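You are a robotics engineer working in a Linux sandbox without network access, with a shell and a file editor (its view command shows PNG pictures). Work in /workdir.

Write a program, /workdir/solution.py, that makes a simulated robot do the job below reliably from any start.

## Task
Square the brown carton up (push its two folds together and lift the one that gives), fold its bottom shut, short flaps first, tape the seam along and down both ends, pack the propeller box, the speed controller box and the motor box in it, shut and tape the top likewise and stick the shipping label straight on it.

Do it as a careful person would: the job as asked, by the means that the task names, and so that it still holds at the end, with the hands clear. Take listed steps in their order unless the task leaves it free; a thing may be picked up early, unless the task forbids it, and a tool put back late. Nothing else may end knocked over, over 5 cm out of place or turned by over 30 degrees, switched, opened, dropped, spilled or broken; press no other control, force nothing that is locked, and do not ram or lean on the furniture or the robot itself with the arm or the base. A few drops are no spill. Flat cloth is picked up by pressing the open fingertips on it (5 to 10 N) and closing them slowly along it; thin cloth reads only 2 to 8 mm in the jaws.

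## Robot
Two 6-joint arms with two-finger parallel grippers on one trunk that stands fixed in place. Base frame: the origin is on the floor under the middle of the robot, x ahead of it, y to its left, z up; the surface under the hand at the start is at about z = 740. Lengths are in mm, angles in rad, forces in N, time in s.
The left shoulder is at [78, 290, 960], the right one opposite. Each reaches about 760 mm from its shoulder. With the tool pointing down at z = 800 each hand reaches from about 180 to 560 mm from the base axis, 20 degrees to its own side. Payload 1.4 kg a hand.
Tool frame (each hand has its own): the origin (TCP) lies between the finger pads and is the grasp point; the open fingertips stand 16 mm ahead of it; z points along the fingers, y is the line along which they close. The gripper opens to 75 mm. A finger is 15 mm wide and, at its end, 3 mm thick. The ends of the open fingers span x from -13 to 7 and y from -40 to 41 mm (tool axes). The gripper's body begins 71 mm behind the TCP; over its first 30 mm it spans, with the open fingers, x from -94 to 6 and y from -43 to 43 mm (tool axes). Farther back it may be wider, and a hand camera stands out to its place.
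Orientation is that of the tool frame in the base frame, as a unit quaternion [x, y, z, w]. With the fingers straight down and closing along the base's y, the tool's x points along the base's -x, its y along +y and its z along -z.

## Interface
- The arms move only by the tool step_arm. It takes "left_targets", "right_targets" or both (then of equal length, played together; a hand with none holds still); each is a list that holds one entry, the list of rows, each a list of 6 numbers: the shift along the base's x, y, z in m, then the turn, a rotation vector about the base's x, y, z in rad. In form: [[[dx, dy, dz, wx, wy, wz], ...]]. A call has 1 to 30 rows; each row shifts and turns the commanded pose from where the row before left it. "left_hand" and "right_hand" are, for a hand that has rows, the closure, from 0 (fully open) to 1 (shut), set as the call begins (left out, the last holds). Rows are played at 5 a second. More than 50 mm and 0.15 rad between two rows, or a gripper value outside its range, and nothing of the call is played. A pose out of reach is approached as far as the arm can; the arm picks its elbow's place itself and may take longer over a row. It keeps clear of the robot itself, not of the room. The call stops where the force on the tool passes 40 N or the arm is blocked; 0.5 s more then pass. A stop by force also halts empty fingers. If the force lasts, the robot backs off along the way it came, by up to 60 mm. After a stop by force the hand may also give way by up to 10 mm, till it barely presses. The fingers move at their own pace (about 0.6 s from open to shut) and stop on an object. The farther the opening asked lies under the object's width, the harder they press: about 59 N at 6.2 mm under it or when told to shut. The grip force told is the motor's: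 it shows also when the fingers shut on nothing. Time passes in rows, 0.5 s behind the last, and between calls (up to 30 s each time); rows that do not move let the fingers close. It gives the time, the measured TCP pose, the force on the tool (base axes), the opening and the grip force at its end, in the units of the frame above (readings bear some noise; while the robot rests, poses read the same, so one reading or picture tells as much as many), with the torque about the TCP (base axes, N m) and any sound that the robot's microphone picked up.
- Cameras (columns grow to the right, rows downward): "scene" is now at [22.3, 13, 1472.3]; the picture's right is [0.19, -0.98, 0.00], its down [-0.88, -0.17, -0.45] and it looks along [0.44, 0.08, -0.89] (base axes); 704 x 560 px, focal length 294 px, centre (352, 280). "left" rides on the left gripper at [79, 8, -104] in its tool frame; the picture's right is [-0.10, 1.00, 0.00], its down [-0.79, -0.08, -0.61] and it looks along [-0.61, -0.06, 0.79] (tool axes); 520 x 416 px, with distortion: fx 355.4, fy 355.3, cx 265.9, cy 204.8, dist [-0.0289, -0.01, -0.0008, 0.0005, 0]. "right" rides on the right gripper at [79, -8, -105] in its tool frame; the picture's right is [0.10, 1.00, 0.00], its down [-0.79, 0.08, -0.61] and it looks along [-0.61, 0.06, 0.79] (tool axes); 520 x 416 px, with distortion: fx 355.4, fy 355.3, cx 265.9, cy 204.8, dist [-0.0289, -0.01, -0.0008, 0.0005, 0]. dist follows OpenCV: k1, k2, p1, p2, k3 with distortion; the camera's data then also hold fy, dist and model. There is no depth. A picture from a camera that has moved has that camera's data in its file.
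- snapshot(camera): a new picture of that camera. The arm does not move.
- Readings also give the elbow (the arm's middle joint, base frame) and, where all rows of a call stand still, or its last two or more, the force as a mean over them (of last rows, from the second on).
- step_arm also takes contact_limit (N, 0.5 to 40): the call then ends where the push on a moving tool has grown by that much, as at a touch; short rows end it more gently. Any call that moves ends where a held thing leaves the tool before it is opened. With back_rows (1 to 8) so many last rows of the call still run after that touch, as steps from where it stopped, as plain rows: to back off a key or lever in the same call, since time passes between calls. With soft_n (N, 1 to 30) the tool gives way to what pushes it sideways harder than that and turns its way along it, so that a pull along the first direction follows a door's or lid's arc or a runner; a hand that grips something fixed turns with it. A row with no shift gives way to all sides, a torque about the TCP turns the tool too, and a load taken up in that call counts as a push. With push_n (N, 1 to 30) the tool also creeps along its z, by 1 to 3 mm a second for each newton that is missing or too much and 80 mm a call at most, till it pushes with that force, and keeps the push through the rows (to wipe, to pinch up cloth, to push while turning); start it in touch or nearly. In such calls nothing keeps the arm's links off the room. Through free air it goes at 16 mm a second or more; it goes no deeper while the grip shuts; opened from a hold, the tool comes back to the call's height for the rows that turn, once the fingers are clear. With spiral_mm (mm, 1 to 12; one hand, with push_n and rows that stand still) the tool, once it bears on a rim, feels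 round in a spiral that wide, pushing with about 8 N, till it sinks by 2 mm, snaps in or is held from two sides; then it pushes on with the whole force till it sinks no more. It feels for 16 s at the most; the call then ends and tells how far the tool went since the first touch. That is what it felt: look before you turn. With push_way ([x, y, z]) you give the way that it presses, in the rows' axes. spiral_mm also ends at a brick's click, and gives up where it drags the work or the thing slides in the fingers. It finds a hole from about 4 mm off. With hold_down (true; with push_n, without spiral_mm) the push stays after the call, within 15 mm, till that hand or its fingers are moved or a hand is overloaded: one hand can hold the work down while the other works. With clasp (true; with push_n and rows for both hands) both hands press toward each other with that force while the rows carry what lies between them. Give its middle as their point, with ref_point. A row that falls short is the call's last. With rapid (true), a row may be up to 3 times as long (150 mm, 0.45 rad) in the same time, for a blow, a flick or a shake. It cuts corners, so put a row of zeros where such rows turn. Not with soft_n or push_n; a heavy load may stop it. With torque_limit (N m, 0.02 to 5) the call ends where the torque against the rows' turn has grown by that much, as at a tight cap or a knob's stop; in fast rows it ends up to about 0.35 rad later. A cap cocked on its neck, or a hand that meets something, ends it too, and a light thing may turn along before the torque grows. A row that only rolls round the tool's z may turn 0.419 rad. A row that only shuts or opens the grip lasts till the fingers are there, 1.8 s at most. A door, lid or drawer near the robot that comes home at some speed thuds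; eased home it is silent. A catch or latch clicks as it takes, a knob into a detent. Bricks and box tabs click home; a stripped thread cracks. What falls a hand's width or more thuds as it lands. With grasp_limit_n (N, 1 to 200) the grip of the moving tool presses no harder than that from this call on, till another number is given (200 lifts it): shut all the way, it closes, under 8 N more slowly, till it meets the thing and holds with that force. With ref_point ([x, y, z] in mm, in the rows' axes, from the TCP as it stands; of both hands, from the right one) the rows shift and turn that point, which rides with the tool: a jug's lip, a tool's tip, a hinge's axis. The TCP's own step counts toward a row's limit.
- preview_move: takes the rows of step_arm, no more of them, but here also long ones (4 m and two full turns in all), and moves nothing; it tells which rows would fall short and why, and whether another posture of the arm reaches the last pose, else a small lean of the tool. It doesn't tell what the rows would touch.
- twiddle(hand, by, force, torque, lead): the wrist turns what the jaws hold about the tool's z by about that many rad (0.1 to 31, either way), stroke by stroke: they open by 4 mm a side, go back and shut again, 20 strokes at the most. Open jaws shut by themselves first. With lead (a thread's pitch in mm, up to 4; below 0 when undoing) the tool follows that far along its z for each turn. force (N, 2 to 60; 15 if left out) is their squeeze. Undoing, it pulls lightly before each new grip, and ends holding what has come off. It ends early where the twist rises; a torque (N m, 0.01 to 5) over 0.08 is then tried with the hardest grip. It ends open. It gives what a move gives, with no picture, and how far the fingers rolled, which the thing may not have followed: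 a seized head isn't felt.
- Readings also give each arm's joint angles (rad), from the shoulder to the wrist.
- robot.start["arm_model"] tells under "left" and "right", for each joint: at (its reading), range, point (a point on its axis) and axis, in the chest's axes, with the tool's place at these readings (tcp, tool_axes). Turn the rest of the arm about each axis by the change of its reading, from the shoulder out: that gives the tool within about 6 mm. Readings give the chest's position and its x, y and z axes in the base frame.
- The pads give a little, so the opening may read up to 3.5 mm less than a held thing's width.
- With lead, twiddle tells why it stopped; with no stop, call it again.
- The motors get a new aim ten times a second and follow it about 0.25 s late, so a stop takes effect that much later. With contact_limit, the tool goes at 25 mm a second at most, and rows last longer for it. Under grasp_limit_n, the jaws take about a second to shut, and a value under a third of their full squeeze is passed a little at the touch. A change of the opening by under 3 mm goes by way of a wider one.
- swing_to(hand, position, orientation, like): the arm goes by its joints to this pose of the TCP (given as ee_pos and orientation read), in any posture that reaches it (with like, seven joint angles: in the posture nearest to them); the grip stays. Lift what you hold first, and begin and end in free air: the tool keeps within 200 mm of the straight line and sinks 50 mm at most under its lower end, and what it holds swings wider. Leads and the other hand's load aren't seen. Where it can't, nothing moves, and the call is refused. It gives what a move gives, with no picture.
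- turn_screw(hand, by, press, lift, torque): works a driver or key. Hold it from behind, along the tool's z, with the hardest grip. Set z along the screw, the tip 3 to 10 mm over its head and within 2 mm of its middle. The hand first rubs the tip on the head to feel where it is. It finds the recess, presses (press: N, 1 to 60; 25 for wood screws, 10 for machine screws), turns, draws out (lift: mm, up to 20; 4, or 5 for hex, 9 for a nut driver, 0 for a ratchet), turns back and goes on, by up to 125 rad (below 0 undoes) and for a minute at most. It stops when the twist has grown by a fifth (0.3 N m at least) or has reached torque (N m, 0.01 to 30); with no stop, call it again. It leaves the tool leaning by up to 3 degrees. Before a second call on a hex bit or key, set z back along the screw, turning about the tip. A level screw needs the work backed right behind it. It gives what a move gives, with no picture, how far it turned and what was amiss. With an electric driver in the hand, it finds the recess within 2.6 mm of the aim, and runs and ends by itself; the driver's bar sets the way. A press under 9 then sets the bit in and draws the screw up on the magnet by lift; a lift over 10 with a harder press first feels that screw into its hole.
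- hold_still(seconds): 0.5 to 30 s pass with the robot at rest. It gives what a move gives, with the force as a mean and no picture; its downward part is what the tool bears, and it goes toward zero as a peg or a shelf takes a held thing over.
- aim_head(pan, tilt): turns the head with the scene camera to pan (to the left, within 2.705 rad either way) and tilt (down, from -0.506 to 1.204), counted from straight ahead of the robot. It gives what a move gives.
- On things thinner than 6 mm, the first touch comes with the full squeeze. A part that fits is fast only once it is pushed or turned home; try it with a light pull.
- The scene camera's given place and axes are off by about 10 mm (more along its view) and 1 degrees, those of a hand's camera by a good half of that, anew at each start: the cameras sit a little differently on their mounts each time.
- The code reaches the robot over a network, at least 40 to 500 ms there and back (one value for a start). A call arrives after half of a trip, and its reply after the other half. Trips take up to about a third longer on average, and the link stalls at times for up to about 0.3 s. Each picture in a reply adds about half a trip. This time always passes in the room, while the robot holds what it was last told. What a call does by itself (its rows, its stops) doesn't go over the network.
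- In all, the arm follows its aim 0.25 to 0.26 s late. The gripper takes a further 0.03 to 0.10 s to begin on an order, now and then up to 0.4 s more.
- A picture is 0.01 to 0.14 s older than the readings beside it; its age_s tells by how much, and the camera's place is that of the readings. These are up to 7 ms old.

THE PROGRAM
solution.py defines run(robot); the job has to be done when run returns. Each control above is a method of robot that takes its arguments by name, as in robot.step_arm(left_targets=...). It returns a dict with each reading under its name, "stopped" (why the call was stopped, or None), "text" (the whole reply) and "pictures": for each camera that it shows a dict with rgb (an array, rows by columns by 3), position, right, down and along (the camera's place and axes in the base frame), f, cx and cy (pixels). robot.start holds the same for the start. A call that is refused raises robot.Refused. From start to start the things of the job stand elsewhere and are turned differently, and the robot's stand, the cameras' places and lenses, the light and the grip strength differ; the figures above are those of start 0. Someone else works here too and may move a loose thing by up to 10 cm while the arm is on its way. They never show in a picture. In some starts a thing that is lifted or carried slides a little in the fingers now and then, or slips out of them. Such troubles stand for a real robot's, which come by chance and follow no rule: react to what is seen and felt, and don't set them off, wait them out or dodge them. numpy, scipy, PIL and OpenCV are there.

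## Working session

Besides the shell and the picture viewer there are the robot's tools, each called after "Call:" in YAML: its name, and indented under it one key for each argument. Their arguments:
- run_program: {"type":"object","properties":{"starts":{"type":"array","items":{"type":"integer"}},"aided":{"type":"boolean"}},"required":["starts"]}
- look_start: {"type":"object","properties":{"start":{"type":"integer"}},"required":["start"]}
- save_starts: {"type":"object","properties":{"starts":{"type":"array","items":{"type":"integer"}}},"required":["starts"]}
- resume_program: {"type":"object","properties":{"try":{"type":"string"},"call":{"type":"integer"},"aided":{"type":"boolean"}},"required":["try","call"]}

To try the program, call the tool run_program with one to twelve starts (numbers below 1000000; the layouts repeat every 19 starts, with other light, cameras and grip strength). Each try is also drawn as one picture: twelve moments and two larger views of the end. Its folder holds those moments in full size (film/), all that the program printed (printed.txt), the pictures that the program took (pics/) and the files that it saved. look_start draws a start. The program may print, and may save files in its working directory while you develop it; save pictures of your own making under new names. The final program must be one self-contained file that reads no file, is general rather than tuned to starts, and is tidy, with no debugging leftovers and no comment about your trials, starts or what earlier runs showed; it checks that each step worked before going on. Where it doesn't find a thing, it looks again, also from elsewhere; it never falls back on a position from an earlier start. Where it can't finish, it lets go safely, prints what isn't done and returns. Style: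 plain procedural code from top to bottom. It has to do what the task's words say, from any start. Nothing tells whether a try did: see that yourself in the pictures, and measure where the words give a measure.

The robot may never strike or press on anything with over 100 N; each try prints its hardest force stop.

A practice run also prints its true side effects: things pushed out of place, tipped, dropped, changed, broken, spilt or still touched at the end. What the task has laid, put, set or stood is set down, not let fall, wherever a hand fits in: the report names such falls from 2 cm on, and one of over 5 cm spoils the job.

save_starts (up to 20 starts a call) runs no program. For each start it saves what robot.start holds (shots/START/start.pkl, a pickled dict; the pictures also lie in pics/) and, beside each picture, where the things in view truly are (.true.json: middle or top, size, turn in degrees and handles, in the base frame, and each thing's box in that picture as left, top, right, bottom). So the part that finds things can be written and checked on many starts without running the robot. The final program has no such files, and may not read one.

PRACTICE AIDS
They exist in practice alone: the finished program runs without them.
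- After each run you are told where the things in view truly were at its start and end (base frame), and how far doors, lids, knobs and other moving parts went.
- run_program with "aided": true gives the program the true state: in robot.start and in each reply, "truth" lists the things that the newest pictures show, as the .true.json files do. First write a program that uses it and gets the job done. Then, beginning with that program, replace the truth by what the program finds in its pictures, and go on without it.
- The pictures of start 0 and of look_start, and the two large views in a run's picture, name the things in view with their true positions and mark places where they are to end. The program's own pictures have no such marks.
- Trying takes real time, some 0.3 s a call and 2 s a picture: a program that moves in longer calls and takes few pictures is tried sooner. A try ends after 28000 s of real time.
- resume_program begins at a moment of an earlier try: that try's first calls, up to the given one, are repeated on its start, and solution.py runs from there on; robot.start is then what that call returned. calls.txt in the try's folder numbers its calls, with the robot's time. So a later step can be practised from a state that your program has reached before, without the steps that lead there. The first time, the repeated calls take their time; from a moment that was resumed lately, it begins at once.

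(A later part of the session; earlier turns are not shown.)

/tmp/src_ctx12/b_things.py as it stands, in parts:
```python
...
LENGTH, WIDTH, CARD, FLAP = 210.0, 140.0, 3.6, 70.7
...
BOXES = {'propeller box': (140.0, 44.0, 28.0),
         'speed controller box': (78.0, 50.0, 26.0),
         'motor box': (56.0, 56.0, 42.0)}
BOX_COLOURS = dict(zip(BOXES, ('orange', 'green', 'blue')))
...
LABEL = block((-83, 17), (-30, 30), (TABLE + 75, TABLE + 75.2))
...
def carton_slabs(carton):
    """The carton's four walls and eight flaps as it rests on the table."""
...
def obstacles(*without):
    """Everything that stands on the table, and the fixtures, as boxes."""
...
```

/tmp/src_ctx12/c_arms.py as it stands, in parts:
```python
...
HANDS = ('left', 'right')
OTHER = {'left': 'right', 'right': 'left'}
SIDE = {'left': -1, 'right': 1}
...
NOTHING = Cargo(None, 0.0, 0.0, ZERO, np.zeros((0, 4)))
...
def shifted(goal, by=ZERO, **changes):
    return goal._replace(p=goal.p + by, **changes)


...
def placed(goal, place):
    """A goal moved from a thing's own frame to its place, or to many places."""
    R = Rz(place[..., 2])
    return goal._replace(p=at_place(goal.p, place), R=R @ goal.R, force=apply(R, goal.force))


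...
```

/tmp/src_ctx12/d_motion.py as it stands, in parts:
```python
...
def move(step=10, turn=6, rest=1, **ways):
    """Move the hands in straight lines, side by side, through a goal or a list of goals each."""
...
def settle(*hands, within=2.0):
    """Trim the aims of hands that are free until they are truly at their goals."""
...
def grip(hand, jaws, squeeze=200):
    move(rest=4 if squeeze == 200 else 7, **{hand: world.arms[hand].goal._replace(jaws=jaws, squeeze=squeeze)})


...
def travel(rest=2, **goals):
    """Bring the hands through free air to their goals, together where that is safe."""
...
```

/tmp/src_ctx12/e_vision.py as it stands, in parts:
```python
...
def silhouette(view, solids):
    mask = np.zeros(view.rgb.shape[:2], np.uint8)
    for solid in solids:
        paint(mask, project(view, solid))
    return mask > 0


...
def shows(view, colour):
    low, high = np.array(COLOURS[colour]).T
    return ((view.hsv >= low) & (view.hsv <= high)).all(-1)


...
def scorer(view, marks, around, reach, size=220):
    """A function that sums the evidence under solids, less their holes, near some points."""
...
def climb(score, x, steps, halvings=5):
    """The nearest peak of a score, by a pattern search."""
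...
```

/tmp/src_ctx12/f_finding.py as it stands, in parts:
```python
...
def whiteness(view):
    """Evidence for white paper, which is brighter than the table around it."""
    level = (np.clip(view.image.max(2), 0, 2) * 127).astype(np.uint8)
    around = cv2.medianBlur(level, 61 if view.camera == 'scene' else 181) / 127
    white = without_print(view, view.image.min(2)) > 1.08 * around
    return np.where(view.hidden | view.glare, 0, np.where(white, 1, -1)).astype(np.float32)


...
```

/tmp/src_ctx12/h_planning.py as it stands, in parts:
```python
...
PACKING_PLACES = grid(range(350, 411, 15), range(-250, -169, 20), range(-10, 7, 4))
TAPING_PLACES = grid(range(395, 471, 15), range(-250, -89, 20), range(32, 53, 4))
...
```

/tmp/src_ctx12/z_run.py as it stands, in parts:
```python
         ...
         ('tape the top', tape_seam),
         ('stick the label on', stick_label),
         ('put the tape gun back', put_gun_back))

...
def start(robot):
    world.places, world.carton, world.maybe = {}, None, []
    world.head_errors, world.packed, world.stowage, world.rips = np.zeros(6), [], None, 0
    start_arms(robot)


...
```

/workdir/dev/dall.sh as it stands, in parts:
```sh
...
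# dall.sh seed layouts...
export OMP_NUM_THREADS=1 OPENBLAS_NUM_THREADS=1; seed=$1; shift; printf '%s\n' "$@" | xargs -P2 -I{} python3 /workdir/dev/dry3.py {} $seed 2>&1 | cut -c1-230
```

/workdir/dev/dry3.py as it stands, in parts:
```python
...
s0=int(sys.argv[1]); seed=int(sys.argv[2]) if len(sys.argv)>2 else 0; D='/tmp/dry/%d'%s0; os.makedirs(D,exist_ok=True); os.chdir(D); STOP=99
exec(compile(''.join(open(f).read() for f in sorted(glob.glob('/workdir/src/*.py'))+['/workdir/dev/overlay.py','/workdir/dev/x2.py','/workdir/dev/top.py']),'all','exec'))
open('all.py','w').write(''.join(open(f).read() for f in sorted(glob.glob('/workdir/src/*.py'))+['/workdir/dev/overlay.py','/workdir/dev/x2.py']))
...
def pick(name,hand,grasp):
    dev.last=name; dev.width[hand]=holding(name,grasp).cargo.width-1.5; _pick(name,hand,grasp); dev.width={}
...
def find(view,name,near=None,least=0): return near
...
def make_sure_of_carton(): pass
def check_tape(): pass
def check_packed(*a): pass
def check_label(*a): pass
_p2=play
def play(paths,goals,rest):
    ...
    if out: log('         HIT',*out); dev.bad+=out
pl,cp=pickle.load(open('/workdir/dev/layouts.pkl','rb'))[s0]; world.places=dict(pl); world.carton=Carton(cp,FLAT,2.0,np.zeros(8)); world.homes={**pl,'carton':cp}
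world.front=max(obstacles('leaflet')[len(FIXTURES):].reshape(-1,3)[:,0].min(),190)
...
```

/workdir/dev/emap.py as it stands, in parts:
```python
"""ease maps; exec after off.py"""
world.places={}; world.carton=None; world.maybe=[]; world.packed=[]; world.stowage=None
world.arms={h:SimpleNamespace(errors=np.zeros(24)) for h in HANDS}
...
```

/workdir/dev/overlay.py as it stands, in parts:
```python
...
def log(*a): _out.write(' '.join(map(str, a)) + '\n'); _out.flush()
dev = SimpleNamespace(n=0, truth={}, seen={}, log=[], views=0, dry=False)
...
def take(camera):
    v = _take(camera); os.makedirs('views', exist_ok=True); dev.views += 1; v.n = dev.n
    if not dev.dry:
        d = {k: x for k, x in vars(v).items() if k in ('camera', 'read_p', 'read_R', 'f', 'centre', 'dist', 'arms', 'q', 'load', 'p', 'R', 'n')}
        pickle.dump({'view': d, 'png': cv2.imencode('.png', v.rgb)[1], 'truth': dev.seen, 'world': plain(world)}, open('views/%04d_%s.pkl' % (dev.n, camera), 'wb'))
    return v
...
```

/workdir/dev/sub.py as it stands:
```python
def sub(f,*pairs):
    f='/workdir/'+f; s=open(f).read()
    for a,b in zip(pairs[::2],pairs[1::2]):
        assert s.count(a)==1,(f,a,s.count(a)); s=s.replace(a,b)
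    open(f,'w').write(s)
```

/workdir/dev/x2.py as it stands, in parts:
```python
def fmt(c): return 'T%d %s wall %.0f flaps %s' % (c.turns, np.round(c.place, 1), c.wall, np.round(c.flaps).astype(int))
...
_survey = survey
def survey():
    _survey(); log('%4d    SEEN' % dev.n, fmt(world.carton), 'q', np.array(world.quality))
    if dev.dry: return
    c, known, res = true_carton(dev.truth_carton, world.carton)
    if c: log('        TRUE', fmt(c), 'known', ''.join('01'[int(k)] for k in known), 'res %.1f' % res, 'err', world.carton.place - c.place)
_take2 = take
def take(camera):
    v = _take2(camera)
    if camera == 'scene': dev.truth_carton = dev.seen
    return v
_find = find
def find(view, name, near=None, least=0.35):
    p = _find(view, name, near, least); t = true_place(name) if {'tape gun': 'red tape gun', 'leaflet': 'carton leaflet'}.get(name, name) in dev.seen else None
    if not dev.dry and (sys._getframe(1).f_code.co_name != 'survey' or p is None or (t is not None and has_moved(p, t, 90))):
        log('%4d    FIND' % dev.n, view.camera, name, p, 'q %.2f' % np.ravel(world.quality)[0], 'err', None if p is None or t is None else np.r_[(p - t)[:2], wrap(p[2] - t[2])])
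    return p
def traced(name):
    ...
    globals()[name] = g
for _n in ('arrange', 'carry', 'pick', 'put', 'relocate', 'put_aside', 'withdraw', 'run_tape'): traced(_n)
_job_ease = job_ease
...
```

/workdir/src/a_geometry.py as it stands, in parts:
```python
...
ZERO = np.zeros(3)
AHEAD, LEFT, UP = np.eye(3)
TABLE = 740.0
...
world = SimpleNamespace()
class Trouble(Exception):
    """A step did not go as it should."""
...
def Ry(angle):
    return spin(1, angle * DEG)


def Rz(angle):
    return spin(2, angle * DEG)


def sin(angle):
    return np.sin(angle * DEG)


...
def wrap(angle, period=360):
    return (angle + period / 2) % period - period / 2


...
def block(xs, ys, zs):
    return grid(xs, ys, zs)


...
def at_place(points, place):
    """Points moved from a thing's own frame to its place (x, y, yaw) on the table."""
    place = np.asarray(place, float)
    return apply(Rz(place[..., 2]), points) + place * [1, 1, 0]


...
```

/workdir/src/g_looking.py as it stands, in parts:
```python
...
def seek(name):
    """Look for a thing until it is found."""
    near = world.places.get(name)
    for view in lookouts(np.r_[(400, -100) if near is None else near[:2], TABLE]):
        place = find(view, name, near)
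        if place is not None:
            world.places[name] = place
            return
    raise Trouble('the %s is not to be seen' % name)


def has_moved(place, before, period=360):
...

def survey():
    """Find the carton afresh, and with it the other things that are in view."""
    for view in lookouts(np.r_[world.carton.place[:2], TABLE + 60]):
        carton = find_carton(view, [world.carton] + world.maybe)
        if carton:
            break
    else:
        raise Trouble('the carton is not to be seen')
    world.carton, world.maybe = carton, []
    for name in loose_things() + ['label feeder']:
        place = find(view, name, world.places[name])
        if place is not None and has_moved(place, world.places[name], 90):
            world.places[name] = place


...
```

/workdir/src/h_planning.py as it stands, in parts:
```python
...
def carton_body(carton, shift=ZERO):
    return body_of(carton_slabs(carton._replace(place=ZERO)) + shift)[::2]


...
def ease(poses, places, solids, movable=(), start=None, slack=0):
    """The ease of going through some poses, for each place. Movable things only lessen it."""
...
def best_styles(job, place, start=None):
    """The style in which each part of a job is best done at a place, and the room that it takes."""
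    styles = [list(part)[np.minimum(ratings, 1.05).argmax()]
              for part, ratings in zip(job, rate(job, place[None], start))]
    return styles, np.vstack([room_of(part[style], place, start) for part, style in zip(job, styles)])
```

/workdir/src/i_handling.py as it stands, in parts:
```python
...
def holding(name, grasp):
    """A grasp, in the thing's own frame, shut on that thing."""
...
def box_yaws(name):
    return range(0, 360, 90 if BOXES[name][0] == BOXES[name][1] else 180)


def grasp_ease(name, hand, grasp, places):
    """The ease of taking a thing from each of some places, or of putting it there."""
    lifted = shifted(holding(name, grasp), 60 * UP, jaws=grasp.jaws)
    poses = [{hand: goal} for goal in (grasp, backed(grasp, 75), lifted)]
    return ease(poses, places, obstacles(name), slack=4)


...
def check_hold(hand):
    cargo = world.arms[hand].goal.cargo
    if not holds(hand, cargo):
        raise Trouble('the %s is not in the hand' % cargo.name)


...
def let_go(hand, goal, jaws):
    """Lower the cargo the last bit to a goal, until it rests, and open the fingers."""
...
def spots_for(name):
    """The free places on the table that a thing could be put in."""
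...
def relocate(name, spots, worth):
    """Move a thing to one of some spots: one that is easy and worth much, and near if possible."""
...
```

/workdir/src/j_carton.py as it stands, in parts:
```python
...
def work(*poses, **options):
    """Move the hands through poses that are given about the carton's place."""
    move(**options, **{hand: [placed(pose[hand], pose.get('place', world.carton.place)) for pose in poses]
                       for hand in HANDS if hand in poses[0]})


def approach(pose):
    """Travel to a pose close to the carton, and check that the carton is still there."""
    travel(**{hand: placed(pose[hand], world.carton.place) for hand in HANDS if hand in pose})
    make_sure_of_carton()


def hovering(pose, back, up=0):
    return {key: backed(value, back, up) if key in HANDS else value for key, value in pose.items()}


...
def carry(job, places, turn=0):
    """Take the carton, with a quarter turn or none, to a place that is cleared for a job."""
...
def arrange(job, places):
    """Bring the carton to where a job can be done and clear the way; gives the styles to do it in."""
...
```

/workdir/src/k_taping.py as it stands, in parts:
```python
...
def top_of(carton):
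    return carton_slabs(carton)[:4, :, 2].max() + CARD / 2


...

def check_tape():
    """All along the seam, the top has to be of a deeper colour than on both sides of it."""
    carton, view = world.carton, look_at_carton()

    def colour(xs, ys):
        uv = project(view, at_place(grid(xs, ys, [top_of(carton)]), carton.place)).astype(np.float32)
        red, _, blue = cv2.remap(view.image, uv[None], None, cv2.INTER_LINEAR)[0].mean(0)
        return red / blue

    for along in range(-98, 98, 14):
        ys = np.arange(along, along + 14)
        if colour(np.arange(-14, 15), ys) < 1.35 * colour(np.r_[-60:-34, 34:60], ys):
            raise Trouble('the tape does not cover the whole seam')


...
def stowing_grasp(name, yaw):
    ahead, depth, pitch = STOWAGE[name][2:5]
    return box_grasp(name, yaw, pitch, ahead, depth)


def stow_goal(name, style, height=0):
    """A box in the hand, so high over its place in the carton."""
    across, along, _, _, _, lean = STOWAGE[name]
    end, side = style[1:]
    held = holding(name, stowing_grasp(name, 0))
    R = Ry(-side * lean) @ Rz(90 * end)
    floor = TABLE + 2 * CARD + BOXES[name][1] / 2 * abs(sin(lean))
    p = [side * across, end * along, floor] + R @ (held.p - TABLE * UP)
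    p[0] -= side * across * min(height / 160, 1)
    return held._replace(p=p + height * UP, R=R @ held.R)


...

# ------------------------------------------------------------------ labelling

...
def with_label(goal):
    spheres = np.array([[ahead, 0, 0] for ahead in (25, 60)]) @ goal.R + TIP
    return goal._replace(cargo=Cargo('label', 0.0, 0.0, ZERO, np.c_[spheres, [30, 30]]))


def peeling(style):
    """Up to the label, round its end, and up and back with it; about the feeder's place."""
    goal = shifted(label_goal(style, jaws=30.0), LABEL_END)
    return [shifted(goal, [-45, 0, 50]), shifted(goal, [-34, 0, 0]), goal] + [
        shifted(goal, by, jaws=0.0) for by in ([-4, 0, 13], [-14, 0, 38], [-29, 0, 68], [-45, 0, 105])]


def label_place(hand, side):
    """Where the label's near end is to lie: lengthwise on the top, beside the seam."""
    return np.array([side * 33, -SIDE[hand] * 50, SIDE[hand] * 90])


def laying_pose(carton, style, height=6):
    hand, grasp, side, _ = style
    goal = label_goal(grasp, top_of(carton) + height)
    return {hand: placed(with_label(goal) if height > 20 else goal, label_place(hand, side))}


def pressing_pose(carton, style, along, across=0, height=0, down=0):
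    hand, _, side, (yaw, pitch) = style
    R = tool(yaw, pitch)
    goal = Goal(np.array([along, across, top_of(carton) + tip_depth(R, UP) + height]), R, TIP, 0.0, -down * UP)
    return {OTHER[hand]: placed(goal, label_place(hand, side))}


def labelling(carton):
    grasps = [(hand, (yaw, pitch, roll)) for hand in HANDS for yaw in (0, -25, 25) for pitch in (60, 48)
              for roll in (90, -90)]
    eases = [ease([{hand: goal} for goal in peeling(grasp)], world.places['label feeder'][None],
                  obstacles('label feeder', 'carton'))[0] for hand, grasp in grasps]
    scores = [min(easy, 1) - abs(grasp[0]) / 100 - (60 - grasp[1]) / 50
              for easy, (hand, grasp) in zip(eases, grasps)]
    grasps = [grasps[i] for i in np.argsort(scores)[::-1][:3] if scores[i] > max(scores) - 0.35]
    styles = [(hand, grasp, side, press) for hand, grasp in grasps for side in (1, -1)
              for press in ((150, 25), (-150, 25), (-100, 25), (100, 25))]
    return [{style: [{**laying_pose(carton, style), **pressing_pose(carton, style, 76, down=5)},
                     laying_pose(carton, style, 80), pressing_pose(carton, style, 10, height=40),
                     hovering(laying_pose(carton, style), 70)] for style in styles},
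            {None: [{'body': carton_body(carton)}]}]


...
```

```bash
cd /workdir; cat >> dev/sub.py <<'EOF'

def between(f,a,b,new):
    p='/workdir/src/'+f; s=open(p).read(); i=s.index(a); j=s.index(b,i) if b else len(s); open(p,'w').write(s[:i]+new+s[j:])
EOF
cat > /tmp/e.py <<'EOF'
exec(open('/workdir/dev/sub.py').read())
sub('src/k_taping.py','''def check_tape():
    """All along the seam, the top has to be of a deeper colour than on both sides of it."""
    carton, view = world.carton, look_at_carton()
''','''def check_tape(view):
    """All along the seam, the top has to be of a deeper colour than on both sides of it."""
    carton = world.carton
''','''    survey()
    check_tape()
''','''    check_tape(survey())
''')
sub('src/g_looking.py','''    """Find the carton afresh, and with it the other things that are in view."""''','''    """Find the carton afresh, and with it the other things that are in view; gives that view."""''',
'''            world.places[name] = place


def make_sure''','''            world.places[name] = place
    return view


def make_sure''')
between('k_taping.py','def stow_goal','# ------------------------------------------------------------------ labelling','''def stow_goal(name, way_round, height=0):
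    """A box in the hand, so high over its place in the carton."""
    across, along, _, _, _, lean = STOWAGE[name]
    end, side = way_round
    held = holding(name, stowing_grasp(name, 0))
    R = Ry(-side * lean) @ Rz(90 * end)
    floor = TABLE + 2 * CARD + BOXES[name][1] / 2 * abs(sin(lean))
    p = [side * across, end * along, floor] + R @ (held.p - TABLE * UP)
    p[0] -= side * across * min(height / 160, 1)
    return held._replace(p=p + height * UP, R=R @ held.R)


def packing(carton):
    """The stowage may be mirrored either way, until the first box is in."""
    ways_round = [world.way_round] if world.packed else [(1, 1), (1, -1), (-1, 1), (-1, -1)]
    walls = carton_slabs(carton._replace(place=ZERO))
    return [{way_round: [{'right': stow_goal(name, way_round, height), 'walls': walls}
                         for name in STOWAGE if name not in world.packed for height in (0, 180)]
             for way_round in ways_round}, {None: [{'body': carton_body(carton)}]}]


def lies_in_carton(name, view):
    """Whether a view down into the carton shows a box's colour there."""
    inside = silhouette(view, [carton_slabs(world.carton)[:4].reshape(-1, 3)])
    seen = cv2.erode((shows(view, BOX_COLOURS[name]) & inside).astype(np.uint8), np.ones((3, 3))).sum()
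    world.quality = seen / inside.sum()
    return seen > 0.002 * inside.sum()


def pack_box(name):
    world.way_round = way_round = arrange(packing, PACKING_PLACES)[0]
    grasps = [stowing_grasp(name, yaw) for yaw in box_yaws(name)]

    def eases(places):
        return np.array([grasp_ease(name, 'right', grasp, places) for grasp in grasps])

    seek(name)
    if eases(world.places[name][None]).max() < 0.25:
        spots = spots_for(name)
        if not relocate(name, spots, np.clip(eases(spots).max(0) - 0.35, 0, 0.8)):
            raise Trouble('the %s is out of reach' % name)
        seek(name)
    pick(name, 'right', grasps[eases(world.places[name][None]).argmax()])

    jaws = BOXES[name][1] + 8
    approach({'right': stow_goal(name, way_round, 180)})
    settle('right', within=3)
    check_hold('right')
    work(*[{'right': stow_goal(name, way_round, height)} for height in (160, 40)], step=12)
    let_go('right', placed(stow_goal(name, way_round), world.carton.place), jaws)
    world.packed = world.packed + [name]
    work(*[{'right': stow_goal(name, way_round, height)._replace(jaws=jaws, cargo=NOTHING)}
           for height in (40, 160, 180)], step=15, rest=3)
    if not lies_in_carton(name, take('right')):
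        world.packed = world.packed[:-1]
        raise Trouble('the %s is not in the carton' % name)
    survey()


def pack():
    if world.carton.place[1] > PACKING_PLACES[:, 1].max() + 15:
        carry(packing, PACKING_PLACES)
    for name in STOWAGE:
        if name not in world.packed:
            pack_box(name)


''')
between('k_taping.py','def label_place','''def laying_pose''','''def label_place(hand, side):
    """Where the label's near end is to lie: lengthwise on the top, beside the seam."""
    return np.array([side * 31, -SIDE[hand] * 50, SIDE[hand] * 90])


''')
between('k_taping.py','def labelling',None,'''def label_grasps():
    """The few best ways to take the label off the feeder, or the way in which it is held."""
    if world.label_grasp:
        return [world.label_grasp]
    grasps = [(hand, (yaw, pitch, roll)) for hand in HANDS for yaw in (0, -25, 25) for pitch in (60, 48)
              for roll in (90, -90)]
    eases = [ease([{hand: goal} for goal in peeling(grasp)], world.places['label feeder'][None],
                  obstacles('label feeder', 'carton'))[0] for hand, grasp in grasps]
    scores = [min(easy, 1) - abs(grasp[0]) / 100 - (60 - grasp[1]) / 50
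              for easy, (hand, grasp) in zip(eases, grasps)]
    return [grasps[i] for i in np.argsort(scores)[::-1][:3] if scores[i] > max(scores) - 0.35]


def labelling(carton):
    styles = [(hand, grasp, side, press) for hand, grasp in label_grasps() for side in (1, -1)
              for press in ((150, 25), (-150, 25), (-100, 25), (100, 25))]
    return [{style: [{**laying_pose(carton, style), **pressing_pose(carton, style, 76, down=5)},
                     laying_pose(carton, style, 80), pressing_pose(carton, style, 10, height=40),
                     hovering(laying_pose(carton, style), 70)] for style in styles},
            {None: [{'body': carton_body(carton)}]}]


def white_share(view, solid):
    marks = whiteness(view)[silhouette(view, [solid])]
    return (marks > 0).sum() / max((marks != 0).sum(), 1)


def take_label():
    """Pinch the label where it stands out from the feeder, and peel it off."""
    seek('label feeder')
    hand, grasp = arrange(labelling, TAPING_PLACES)[0][:2]
    seek('label feeder')
    place = world.places['label feeder']
    way = [placed(goal, place) for goal in peeling(grasp)]
    travel(**{hand: way[0]})
    seen = find(take('scene'), 'label feeder', place, least=0.15)
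    if seen is not None and norm(seen[:2] - place[:2]) > 25:
        raise Trouble('the feeder has been moved')
    move(rest=2, **{hand: way[1]})
    settle(hand)
    move(step=8, rest=3, **{hand: way[2]})
    grip(hand, 0.0)
    move(step=5, **{hand: way[3:-1] + [with_label(way[-1])]})
    world.label_grasp = hand, grasp
    if white_share(survey(), at_place(LABEL, place)) > 0.5:
        world.label_grasp = None
        move(**{hand: world.arms[hand].goal._replace(jaws=30.0, cargo=NOTHING)})
        raise Trouble('the label is still on the feeder')


def lay_label():
    """Lower the label onto the top, pin its far end with the other hand, and let go of it."""
    carton = world.carton
    world.label_style = style = best_styles(labelling(carton), carton.place)[0][0]
    hand = style[0]
    approach(laying_pose(carton, style, 80))
    work(laying_pose(carton, style, 40), rest=2)
    settle(hand)
    work(laying_pose(carton, style), step=5, rest=2)
    travel(**{OTHER[hand]: placed(pressing_pose(carton, style, 76, height=40)[OTHER[hand]], carton.place)})
    work(pressing_pose(carton, style, 76), step=8, rest=2)
    work(pressing_pose(carton, style, 76, down=5), rest=3)
    goal = world.arms[hand].goal._replace(jaws=15.0, cargo=NOTHING)
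    back = Rz(carton.place[2]) @ (-SIDE[hand] * LEFT)
    move(rest=3, **{hand: shifted(goal, 6 * UP)})
    move(step=5, **{hand: [shifted(goal, 6 * UP + 25 * back), shifted(goal, 40 * UP + 60 * back)]})
    work(pressing_pose(carton, style, 76), pressing_pose(carton, style, 76, height=40))
    survey()


def label_on_carton(view):
    """Where the label's near end lies on the carton's top, and how it is turned there."""
    carton, (hand, _, side, _) = world.carton, world.label_style
    shape = block((0, 100), (-30, 30), [top_of(carton)])

    def laid(place):
        return at_place(at_place(shape, place), carton.place)
    score = scorer(view, whiteness(view), laid(label_place(hand, side)), 50)
    place = climb(lambda place: score([laid(place)]), label_place(hand, side), (8, 8, 6))[0]
    if white_share(view, laid(place)) < 0.7:
        raise Trouble('the label does not lie on the top')
    return place


def press_label():
    """Press the label down in its middle and at its corners, and check that it lies straight."""
    carton, style = world.carton, world.label_style
    approach(pressing_pose(carton, style, 45, height=40))
    for along, across in ((45, 0), (88, -18), (88, 18), (12, -18), (12, 18)):
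        work(*[pressing_pose(carton, style, along, across, height, down)
               for height, down in ((12, 0), (0, 0), (0, 5), (0, 5), (0, 5), (0, 0), (12, 0))], step=8)
    work(pressing_pose(carton, style, 12, 18, 50))
    if abs(wrap(label_on_carton(survey())[2], 90)) > 8:
        raise Trouble('the label is not straight')
''')
sub('src/z_run.py','''         ('stick the label on', stick_label),
''','''         ('take the label', take_label),
         ('lay the label on the top', lay_label),
         ('press the label down', press_label),
''','''    world.places, world.carton, world.maybe = {}, None, []
    world.head_errors, world.packed, world.stowage, world.rips = np.zeros(6), [], None, 0
''','''    world.places, world.homes, world.carton, world.maybe = {}, {}, None, []
    world.head_errors, world.packed, world.taped, world.label_grasp = np.zeros(6), [], set(), None
''')
sub('dev/overlay.py',"""    _survey(); log('%4d    SEEN' % dev.n, fmt(world.carton), 'q', np.array(world.quality))
    if dev.dry: return
""","""    v = _survey(); log('%4d    SEEN' % dev.n, fmt(world.carton))
    if dev.dry: return v
""","""'err', world.carton.place - c.place)
""","""'err', world.carton.place - c.place)
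    return v
_lies = lies_in_carton
def lies_in_carton(name, view):
    r = _lies(name, view); log('   CHECK in carton', name, '%.3f' % world.quality); return r
_label = label_on_carton
def label_on_carton(view):
    r = _label(view); log('   CHECK label', r, dev.truth.get('shipping label')); return r
_white = white_share
def white_share(view, solid):
    r = _white(view, solid); log('   CHECK white %.2f' % r); return r
""","'withdraw', 'run_tape')","'withdraw', 'hold_flaps_down')")
sub('dev/dry3.py','''def check_tape(): pass
def check_packed(*a): pass
def check_label(*a): pass
''','''def check_tape(v): pass
def lies_in_carton(*a): return True
def white_share(*a): return 0
def label_on_carton(v): return ZERO
''',"world.homes={**pl,'carton':cp}","world.right=min(pl['tape gun'][1]-290,-750)")
sub('dev/emap.py',"world.stowage=None","world.label_grasp=None")
EOF
python3 /tmp/e.py; sed -i 's/HEARD\\|GAVE/HEARD\\|CHECK \\|leant\\|GAVE/' dev/s3.sh; cat dev/build.sh; dev/dall.sh 3 7 6 16 10
```

```text
#!/bin/bash
# build.sh            -> final solution.py ;  build.sh x.py -> dev solution with overlay and x.py
cd /workdir; if [ -z "$1" ]; then cat src/*.py > solution.py; else cat src/*.py dev/overlay.py "$@" > solution.py; fi; python3 -m py_compile solution.py; date
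Traceback (most recent call last):
  File "/workdir/dev/dry3.py", line 4, in <module>
    exec(compile(''.join(open(f).read() for f in sorted(glob.glob('/workdir/src/*.py'))+['/workdir/dev/overlay.py','/workdir/dev/x2.py','/workdir/dev/top.py']),'all','exec'))
    ~~~~^^^^^^^^^^^^^^^^^^^^^^^^^^^^^^^^^^^^^^^^^^^^^^^^^^^^^^^^^^^^^^^^^^^^^^^^^^^^^^^^^^^^^^^^^^^^^^^^^^^^^^^^^^^^^^^^^^^^^^^^^^^^^^^^^^^^^^^^^^^^^^^^^^^^^^^^^^^^^^^^^^^^^^
  File "all", line 2430, in <module>
  File "all", line 2423, in traced
KeyError: 'run_tape'
Traceback (most recent call last):
  File "/workdir/dev/dry3.py", line 4, in <module>
    exec(compile(''.join(open(f).read() for f in sorted(glob.glob('/workdir/src/*.py'))+['/workdir/dev/overlay.py','/workdir/dev/x2.py','/workdir/dev/top.py']),'all','exec'))
    ~~~~^^^^^^^^^^^^^^^^^^^^^^^^^^^^^^^^^^^^^^^^^^^^^^^^^^^^^^^^^^^^^^^^^^^^^^^^^^^^^^^^^^^^^^^^^^^^^^^^^^^^^^^^^^^^^^^^^^^^^^^^^^^^^^^^^^^^^^^^^^^^^^^^^^^^^^^^^^^^^^^^^^^^^^
  File "all", line 2430, in <module>
  File "all", line 2423, in traced
KeyError: 'run_tape'
Traceback (most recent call last):
  File "/workdir/dev/dry3.py", line 4, in <module>
    exec(compile(''.join(open(f).read() for f in sorted(glob.glob('/workdir/src/*.py'))+['/workdir/dev/overlay.py','/workdir/dev/x2.py','/workdir/dev/top.py']),'all','exec'))
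    ~~~~^^^^^^^^^^^^^^^^^^^^^^^^^^^^^^^^^^^^^^^^^^^^^^^^^^^^^^^^^^^^^^^^^^^^^^^^^^^^^^^^^^^^^^^^^^^^^^^^^^^^^^^^^^^^^^^^^^^^^^^^^^^^^^^^^^^^^^^^^^^^^^^^^^^^^^^^^^^^^^^^^^^^^^
  File "all", line 2430, in <module>
  File "all", line 2423, in traced
KeyError: 'run_tape'
Traceback (most recent call last):
  File "/workdir/dev/dry3.py", line 4, in <module>
    exec(compile(''.join(open(f).read() for f in sorted(glob.glob('/workdir/src/*.py'))+['/workdir/dev/overlay.py','/workdir/dev/x2.py','/workdir/dev/top.py']),'all','exec'))
    ~~~~^^^^^^^^^^^^^^^^^^^^^^^^^^^^^^^^^^^^^^^^^^^^^^^^^^^^^^^^^^^^^^^^^^^^^^^^^^^^^^^^^^^^^^^^^^^^^^^^^^^^^^^^^^^^^^^^^^^^^^^^^^^^^^^^^^^^^^^^^^^^^^^^^^^^^^^^^^^^^^^^^^^^^^
  File "all", line 2430, in <module>
  File "all", line 2423, in traced
KeyError: 'run_tape'Traceback (most recent call last):
  File "/tmp/e.py", line 199, in <module>
    sub('dev/overlay.py',"""    _survey(); log('%4d    SEEN' % dev.n, fmt(world.carton), 'q', np.array(world.quality))
    ~~~^^^^^^^^^^^^^^^^^^^^^^^^^^^^^^^^^^^^^^^^^^^^^^^^^^^^^^^^^^^^^^^^^^^^^^^^^^^^^^^^^^^^^^^^^^^^^^^^^^^^^^^^^^^^^^^
        if dev.dry: return
        ^^^^^^^^^^^^^^^^^^
    ...<13 lines>...
        r = _white(view, solid); log('   CHECK white %.2f' % r); return r
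        ^^^^^^^^^^^^^^^^^^^^^^^^^^^^^^^^^^^^^^^^^^^^^^^^^^^^^^^^^^^^^^^^^
    ""","'withdraw', 'run_tape')","'withdraw', 'hold_flaps_down')")
    ^^^^^^^^^^^^^^^^^^^^^^^^^^^^^^^^^^^^^^^^^^^^^^^^^^^^^^^^^^^^^^^
  File "<string>", line 4, in sub
AssertionError: ('/workdir/dev/overlay.py', "    _survey(); log('%4d    SEEN' % dev.n, fmt(world.carton), 'q', np.array(world.quality))\n    if dev.dry: return\n", 0)
```

```bash
cd /workdir; ls dev src; wc -l src/*.py; cat dev/overlay.py; echo ------; cat dev/x2.py; echo ------; cat dev/dry3.py
```

```text
dev:
b.sh
build.sh
cal042.pkl
cal1.py
cal2.py
cal3.py
ck.py
crop.py
dall.sh
devcal.py
dry.py
dry2.py
dry3.py
e1.py
e10.py
e11.py
e12.py
e13.py
e14.py
e15.py
e16.py
e17.py
e18.py
e19.py
e2.py
e20.py
e21.py
e22.py
e23.py
e24.py
e25.py
e3.py
e4.py
e5.py
e6.py
e7.py
e8.py
e9.py
edge.py
emap.py
f.sh
fq.py
kin.py
last.sh
layouts.pkl
layouts.py
lib0.py
lib1.py
lib2.py
maps.py
mk.sh
mont.py
off.py
overlay.py
s2.sh
s3.sh
shape.py
sph.py
sub.py
sum.sh
top.py
viz.py
x1.py
x2.py
x3.py
zoom.py

src:
a_geometry.py
b_things.py
c_arms.py
d_motion.py
e_vision.py
f_finding.py
g_looking.py
h_planning.py
i_handling.py
j_carton.py
k_taping.py
z_run.py
   132 src/a_geometry.py
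   105 src/b_things.py
   176 src/c_arms.py
   247 src/d_motion.py
   280 src/e_vision.py
   115 src/f_finding.py
    95 src/g_looking.py
   102 src/h_planning.py
   199 src/i_handling.py
   391 src/j_carton.py
   386 src/k_taping.py
    96 src/z_run.py
  2324 total

# ================================================================== DEV OVERLAY
import pickle, os, traceback, time as _time, copy, sys
np.set_printoptions(precision=1, suppress=True, linewidth=200)
_out = open('out.txt', 'w')
def log(*a): _out.write(' '.join(map(str, a)) + '\n'); _out.flush()
dev = SimpleNamespace(n=0, truth={}, seen={}, log=[], views=0, dry=False)
class Recorder:
    def __init__(s, robot): s.robot = robot; s.start = robot.start; s.Refused = robot.Refused
    def __getattr__(s, name):
        def call(**kw):
            r = getattr(s.robot, name)(**kw); dev.n += 1
            if name == 'snapshot': dev.seen = {t['name']: t for t in r.get('truth', [])}; dev.truth.update(dev.seen)
            if r.get('heard'): log('      HEARD', r['heard'])
            for l in r.get('text', '').split('\n'):
                if 'out of reach' in l or 'leant' in l or l.startswith('stopped'): log('      !!', l.replace('out of reach, approached as far as the arm can', '')[:160])
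            dev.log.append((dev.n, name, kw, {k: v for k, v in r.items() if k != 'pictures'}, {h: (a.sent.copy(), a.wanted.copy(), a.drift.copy(), a.trim.copy(), a.goal.cargo.name) for h, a in world.arms.items()}))
            return r
        return call
def plain(x):
    if isinstance(x, tuple) and hasattr(x, '_fields'): return {'_t': type(x).__name__, **{k: plain(v) for k, v in x._asdict().items()}}
    if isinstance(x, SimpleNamespace): return {'_t': 'SimpleNamespace', **{k: plain(v) for k, v in vars(x).items() if k not in ('robot',)}}
    if isinstance(x, dict): return {k: plain(v) for k, v in x.items() if k not in ('pictures',)}
    if isinstance(x, list): return [plain(v) for v in x]
    if isinstance(x, tuple): return tuple(plain(v) for v in x)
    return x
def unplain(x):
    if isinstance(x, list): return [unplain(v) for v in x]
    if isinstance(x, tuple): return tuple(unplain(v) for v in x)
    if isinstance(x, dict):
        d = {k: unplain(v) for k, v in x.items() if k != '_t'}
        return globals()[x['_t']](**d) if '_t' in x else d
    return x
_take = take
def take(camera):
    v = _take(camera); os.makedirs('views', exist_ok=True); dev.views += 1; v.n = dev.n
    if not dev.dry:
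        d = {k: x for k, x in vars(v).items() if k in ('camera', 'read_p', 'read_R', 'f', 'centre', 'dist', 'arms', 'q', 'load', 'p', 'R', 'n')}
        pickle.dump({'view': d, 'png': cv2.imencode('.png', v.rgb)[1], 'truth': dev.seen, 'world': plain(world)}, open('views/%04d_%s.pkl' % (dev.n, camera), 'wb'))
    return v
def felt(h):
    a = world.arms[h]; q = readings(h); links = chain(h, q)
    t = STIFFNESS * (a.sent - q - a.trim - (FRICTION + LOAD_FRICTION * np.abs(joint_load(h, q, a.goal))) * a.drift) - outer_torques(links, a.goal._replace(force=ZERO))
    A = np.array([torques(links, links[0] + links[1] @ a.goal.point, e) for e in np.eye(3)]).T; w = 1 / np.array([.3, 1.2, 1.2, .2, .2, .2])
    return np.linalg.lstsq(A * w[:, None], t * w, rcond=None)[0]
_play = play
def play(paths, goals, rest):
    try: _play(paths, goals, rest)
    finally:
        f = sys._getframe(1)
        while f.f_code.co_name in ('move', 'run', 'travel', 'grip', '<lambda>') and f.f_back: f = f.f_back
        for h in paths:
            g, m = goals[h], measured(h)
            log('%4d %4.0f %s' % (dev.n, world.reply['time'], f.f_code.co_name[:12]), h[0], g.p.round(0), 'e', m.p - g.p, rotvec(m.R @ g.R.T) / DEG, 'F', felt(h), 'w%.0f' % opening(h))
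def dump(): pickle.dump(dev.log, open('log.pkl', 'wb'))
def true_place(name):
    t = dev.truth.get({'tape gun': 'red tape gun', 'leaflet': 'carton leaflet'}.get(name, name))
    if not t: return None
    p = np.array([*t['centre'][:2], t['yaw']], float)
    if name in ('label feeder', 'leaflet'): p[2] = wrap(p[2] + 90)
    if name == 'leaflet': p[:2] -= (Rz(p[2]) @ [96.5, 0, 0])[:2]
    return p
WALLS = ('front', 'right', 'back', 'left')
PARTS = [w + ' wall' for w in WALLS] + [w + ' ' + e + ' flap' for e in ('bottom', 'top') for w in WALLS]
def true_carton(truth, guess):
    idx, cs, wall, flaps, known = [], [], guess.wall, np.array(guess.flaps, float), np.zeros(8, bool)
    for i, n in enumerate(PARTS):
        t = truth.get('brown carton' + (' ' + n if i else ''))
        if t:
            idx.append(i); cs.append(t['centre'])
            if i > 3: flaps[i - 4] = t['now']; known[i - 4] = True
            elif i: wall = 180 - t['now'] if i == 2 else t['now']
    if len(idx) < 2: return None, known, 0
    c = guess._replace(wall=wall, flaps=flaps); s = carton_slabs(c._replace(place=np.zeros(3))).mean(1)[idx]
    r = least_squares(lambda x: (at_place(s, x) - cs).ravel(), np.array(guess.place, float))
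    return c._replace(place=r.x), known, np.abs(r.fun).max()
------


def fmt(c): return 'T%d %s wall %.0f flaps %s' % (c.turns, np.round(c.place, 1), c.wall, np.round(c.flaps).astype(int))
def print(*a): log('PRINT', *a)
_survey = survey
def survey():
    _survey(); log('%4d    SEEN' % dev.n, fmt(world.carton), 'q', np.array(world.quality))
    if dev.dry: return
    c, known, res = true_carton(dev.truth_carton, world.carton)
    if c: log('        TRUE', fmt(c), 'known', ''.join('01'[int(k)] for k in known), 'res %.1f' % res, 'err', world.carton.place - c.place)
_take2 = take
def take(camera):
    v = _take2(camera)
    if camera == 'scene': dev.truth_carton = dev.seen
    return v
_find = find
def find(view, name, near=None, least=0.35):
    p = _find(view, name, near, least); t = true_place(name) if {'tape gun': 'red tape gun', 'leaflet': 'carton leaflet'}.get(name, name) in dev.seen else None
    if not dev.dry and (sys._getframe(1).f_code.co_name != 'survey' or p is None or (t is not None and has_moved(p, t, 90))):
        log('%4d    FIND' % dev.n, view.camera, name, p, 'q %.2f' % np.ravel(world.quality)[0], 'err', None if p is None or t is None else np.r_[(p - t)[:2], wrap(p[2] - t[2])])
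    return p
def traced(name):
    f = globals()[name]
    def g(*a, **k):
        log('%4d  >> %s' % (dev.n, name), *[x.__name__ if callable(x) else x for x in a if isinstance(x, (str, int, float)) or callable(x) or (isinstance(x, np.ndarray) and x.shape == (3,))])
        r = f(*a, **k)
        if r is not None: log('      << %s' % name, r)
        return r
    globals()[name] = g
for _n in ('arrange', 'carry', 'pick', 'put', 'relocate', 'put_aside', 'withdraw', 'run_tape'): traced(_n)
_job_ease = job_ease
def job_ease(job, places, start=None):
    e = _job_ease(job, places, start); log('      ease max %.2f at %s, n>0.7: %d of %d' % (e.max(), places[e.argmax()], (e > .7).sum(), len(e))); return e
_print = print
class Abort(BaseException): pass
def print(*a):
    _print(*a); dev.troubles = getattr(dev, 'troubles', 0) + 1
    if dev.troubles > globals().get('MAX_TROUBLES', 5) or world.reply['time'] > 2300: raise Abort()
def checkpoint(k):
    if dev.dry: return
    world.reply = world.robot.hold_still(seconds=0.5); os.makedirs('ckpt', exist_ok=True)
    pickle.dump({'world': plain(world), 'k': k, 'truth': dev.truth}, open('ckpt/%02d_%04d_%.1f.pkl' % (k, dev.n, world.reply['time']), 'wb'))
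    log('CHECKPOINT step %d call %d' % (k, dev.n))
def restore(path, robot):
    d = pickle.load(open(path, 'rb')); vars(world).update(vars(unplain(d['world']))); world.robot = robot; dev.truth = d['truth']; dev.n = int(os.path.basename(path).split('_')[1])
    log('RESUMED', path); return d['k']
def run(robot):
    import glob
    robot = Recorder(robot); world.arms = {}; first = 0
    try:
        if dev.dry: first = restore(dev.dry, robot)
        elif robot.start['time'] > 1:
            def miss(p): r = pickle.load(open(p, 'rb'))['world']['reply']; return sum(np.abs(np.array(r[h + '_joint angles']) - robot.start[h + '_joint angles']).sum() for h in HANDS) + abs(r['time'] - robot.start['time']) / 100
            paths = [p for p in glob.glob('/workdir/runs/*/ckpt/*.pkl') if abs(float(p[:-4].split('_')[-1]) - robot.start['time']) < 3]
            first = restore(min(sorted(paths)[::-1], key=miss), robot)
        else: dev.truth = {t['name']: t for t in robot.start.get('truth', [])}; start(robot)
        for k, (name, step) in list(enumerate(STEPS))[first:]:
            if k > first: checkpoint(k)
            if k >= STOP: break
            log('STEP', k, name, 'cpu %.0f' % _time.process_time())
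            if not attempt(name, step): log('GAVE UP', name); withdraw(); break
        else: withdraw(); log('ALL DONE')
    except Abort: log('ABORTED')
    except Exception: log(traceback.format_exc())
    log('END time %.0f calls %d cpu %.0f' % (world.reply['time'], dev.n, _time.process_time()))
    if not dev.dry: dump()
------
"""dry3.py layout [seed]: whole job with ideal arms and eyes; log /tmp/dry/N/out.txt, map /tmp/dry/N/map.png"""
import sys,pickle,os,glob,time,numpy as np
s0=int(sys.argv[1]); seed=int(sys.argv[2]) if len(sys.argv)>2 else 0; D='/tmp/dry/%d'%s0; os.makedirs(D,exist_ok=True); os.chdir(D); STOP=99
exec(compile(''.join(open(f).read() for f in sorted(glob.glob('/workdir/src/*.py'))+['/workdir/dev/overlay.py','/workdir/dev/x2.py','/workdir/dev/top.py']),'all','exec'))
open('all.py','w').write(''.join(open(f).read() for f in sorted(glob.glob('/workdir/src/*.py'))+['/workdir/dev/overlay.py','/workdir/dev/x2.py']))
dev.dry=True; st=pickle.load(open('/workdir/shots/%d/start.pkl'%s0,'rb')); rng=np.random.default_rng(seed); maps=[]
class Robot:
    class Refused(Exception): pass
    def __init__(s): s.start=st; s.r=dict(st)
    def step_arm(s,**k):
        s.r['time']+=.2*max(len(k.get(h+'_targets',[[]])[0]) for h in HANDS)+1; dev.n+=1
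        return dict(s.r,heard='rip, rip, rip, snap')
    def __getattr__(s,n): return lambda **k: dict(s.r)
start(Robot()); dev.width={}; dev.bad=[]
def readings(h): return world.arms[h].wanted
def opening(h): g=world.arms[h].goal; return max(g.jaws,g.cargo.width-1.5,dev.width.get(h,0))
_pick=pick
def pick(name,hand,grasp):
    dev.last=name; dev.width[hand]=holding(name,grasp).cargo.width-1.5; _pick(name,hand,grasp); dev.width={}
def take(camera): dev.views+=1; return SimpleNamespace(camera=camera)
def find(view,name,near=None,least=0): return near
def find_carton(view,beliefs):
    world.quality=0; c=beliefs[0]; maps.append(topmap(world.places,c,title=str(dev.n),k=.28))
    return c._replace(place=c.place+rng.normal(0,1,3)*[4,4,1.5]*(seed>0))
def make_sure_of_carton(): pass
def check_tape(): pass
def check_packed(*a): pass
def check_label(*a): pass
_p2=play
def play(paths,goals,rest):
    n=max(len(p) for p in paths.values()); S={h:arm_spheres(h,paths[h][np.minimum(np.arange(n),len(paths[h])-1),:6],max(goals[h].jaws,goals[h].cargo.width),goals[h].cargo) if h in paths else spheres_now(h)[None] for h in HANDS}
    _p2(paths,goals,rest); out=[]
    for h in paths:
        for name,so in [(n,solids_of(n,p)) for n,p in world.places.items()]+[('fix',FIXTURES)]:
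            g=gaps(S[h][:,:-2],so).min()
            if g<6 and name!=getattr(dev,'last',0): out.append('%s-%s %.0f'%(h[0],name,g))
        for name,so in (('carton',carton_slabs(world.carton)),('table',TABLE_TOP)):
            g=gaps(S[h][:,4:-2],so).min()
            if g<0: log('         near',h[0],name,'%.0f'%g,np.unravel_index(gaps(S[h][:,4:-2],so).argmin(),S[h][:,4:-2].shape[:2])[1]+4)
    g=sphere_gap(S['left'],S['right']).min()
    if g<10: out.append('arms %.0f'%g)
    if out: log('         HIT',*out); dev.bad+=out
pl,cp=pickle.load(open('/workdir/dev/layouts.pkl','rb'))[s0]; world.places=dict(pl); world.carton=Carton(cp,FLAT,2.0,np.zeros(8)); world.homes={**pl,'carton':cp}
world.front=max(obstacles('leaflet')[len(FIXTURES):].reshape(-1,3)[:,0].min(),190)
if seed:
    for h in HANDS: world.arms[h].errors=rng.normal(0,1,24)*ARM_ERRORS
t=time.time(); res='OK'; maps.append(topmap(world.places,world.carton,title='start',k=.28))
for k,(name,step) in list(enumerate(STEPS))[1:]:
    log('STEP',k,name)
    try: step()
    except Exception as e: log(traceback.format_exc()); res='FAIL %s: %r'%(name,e); pickle.dump(plain(world),open('world.pkl','wb')); break
_out.flush(); T=open('out.txt').read()
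sys.stdout.write('%d %s cpu %.0f sim %.0f calls %d views %d carries %d picks %d %s\n'%(s0,res,time.time()-t,world.reply['time'],dev.n,dev.views,T.count('>> carry'),T.count('>> pick'),sorted(set(dev.bad))[:6]))
maps.append(topmap(world.places,world.carton,[spheres_now(h) for h in HANDS],title='end',k=.28)); maps+=[maps[0]*0]*(-len(maps)%5)
cv2.imwrite('map.png',np.vstack([np.hstack(maps[i:i+5]) for i in range(0,len(maps),5)])[...,::-1])
```

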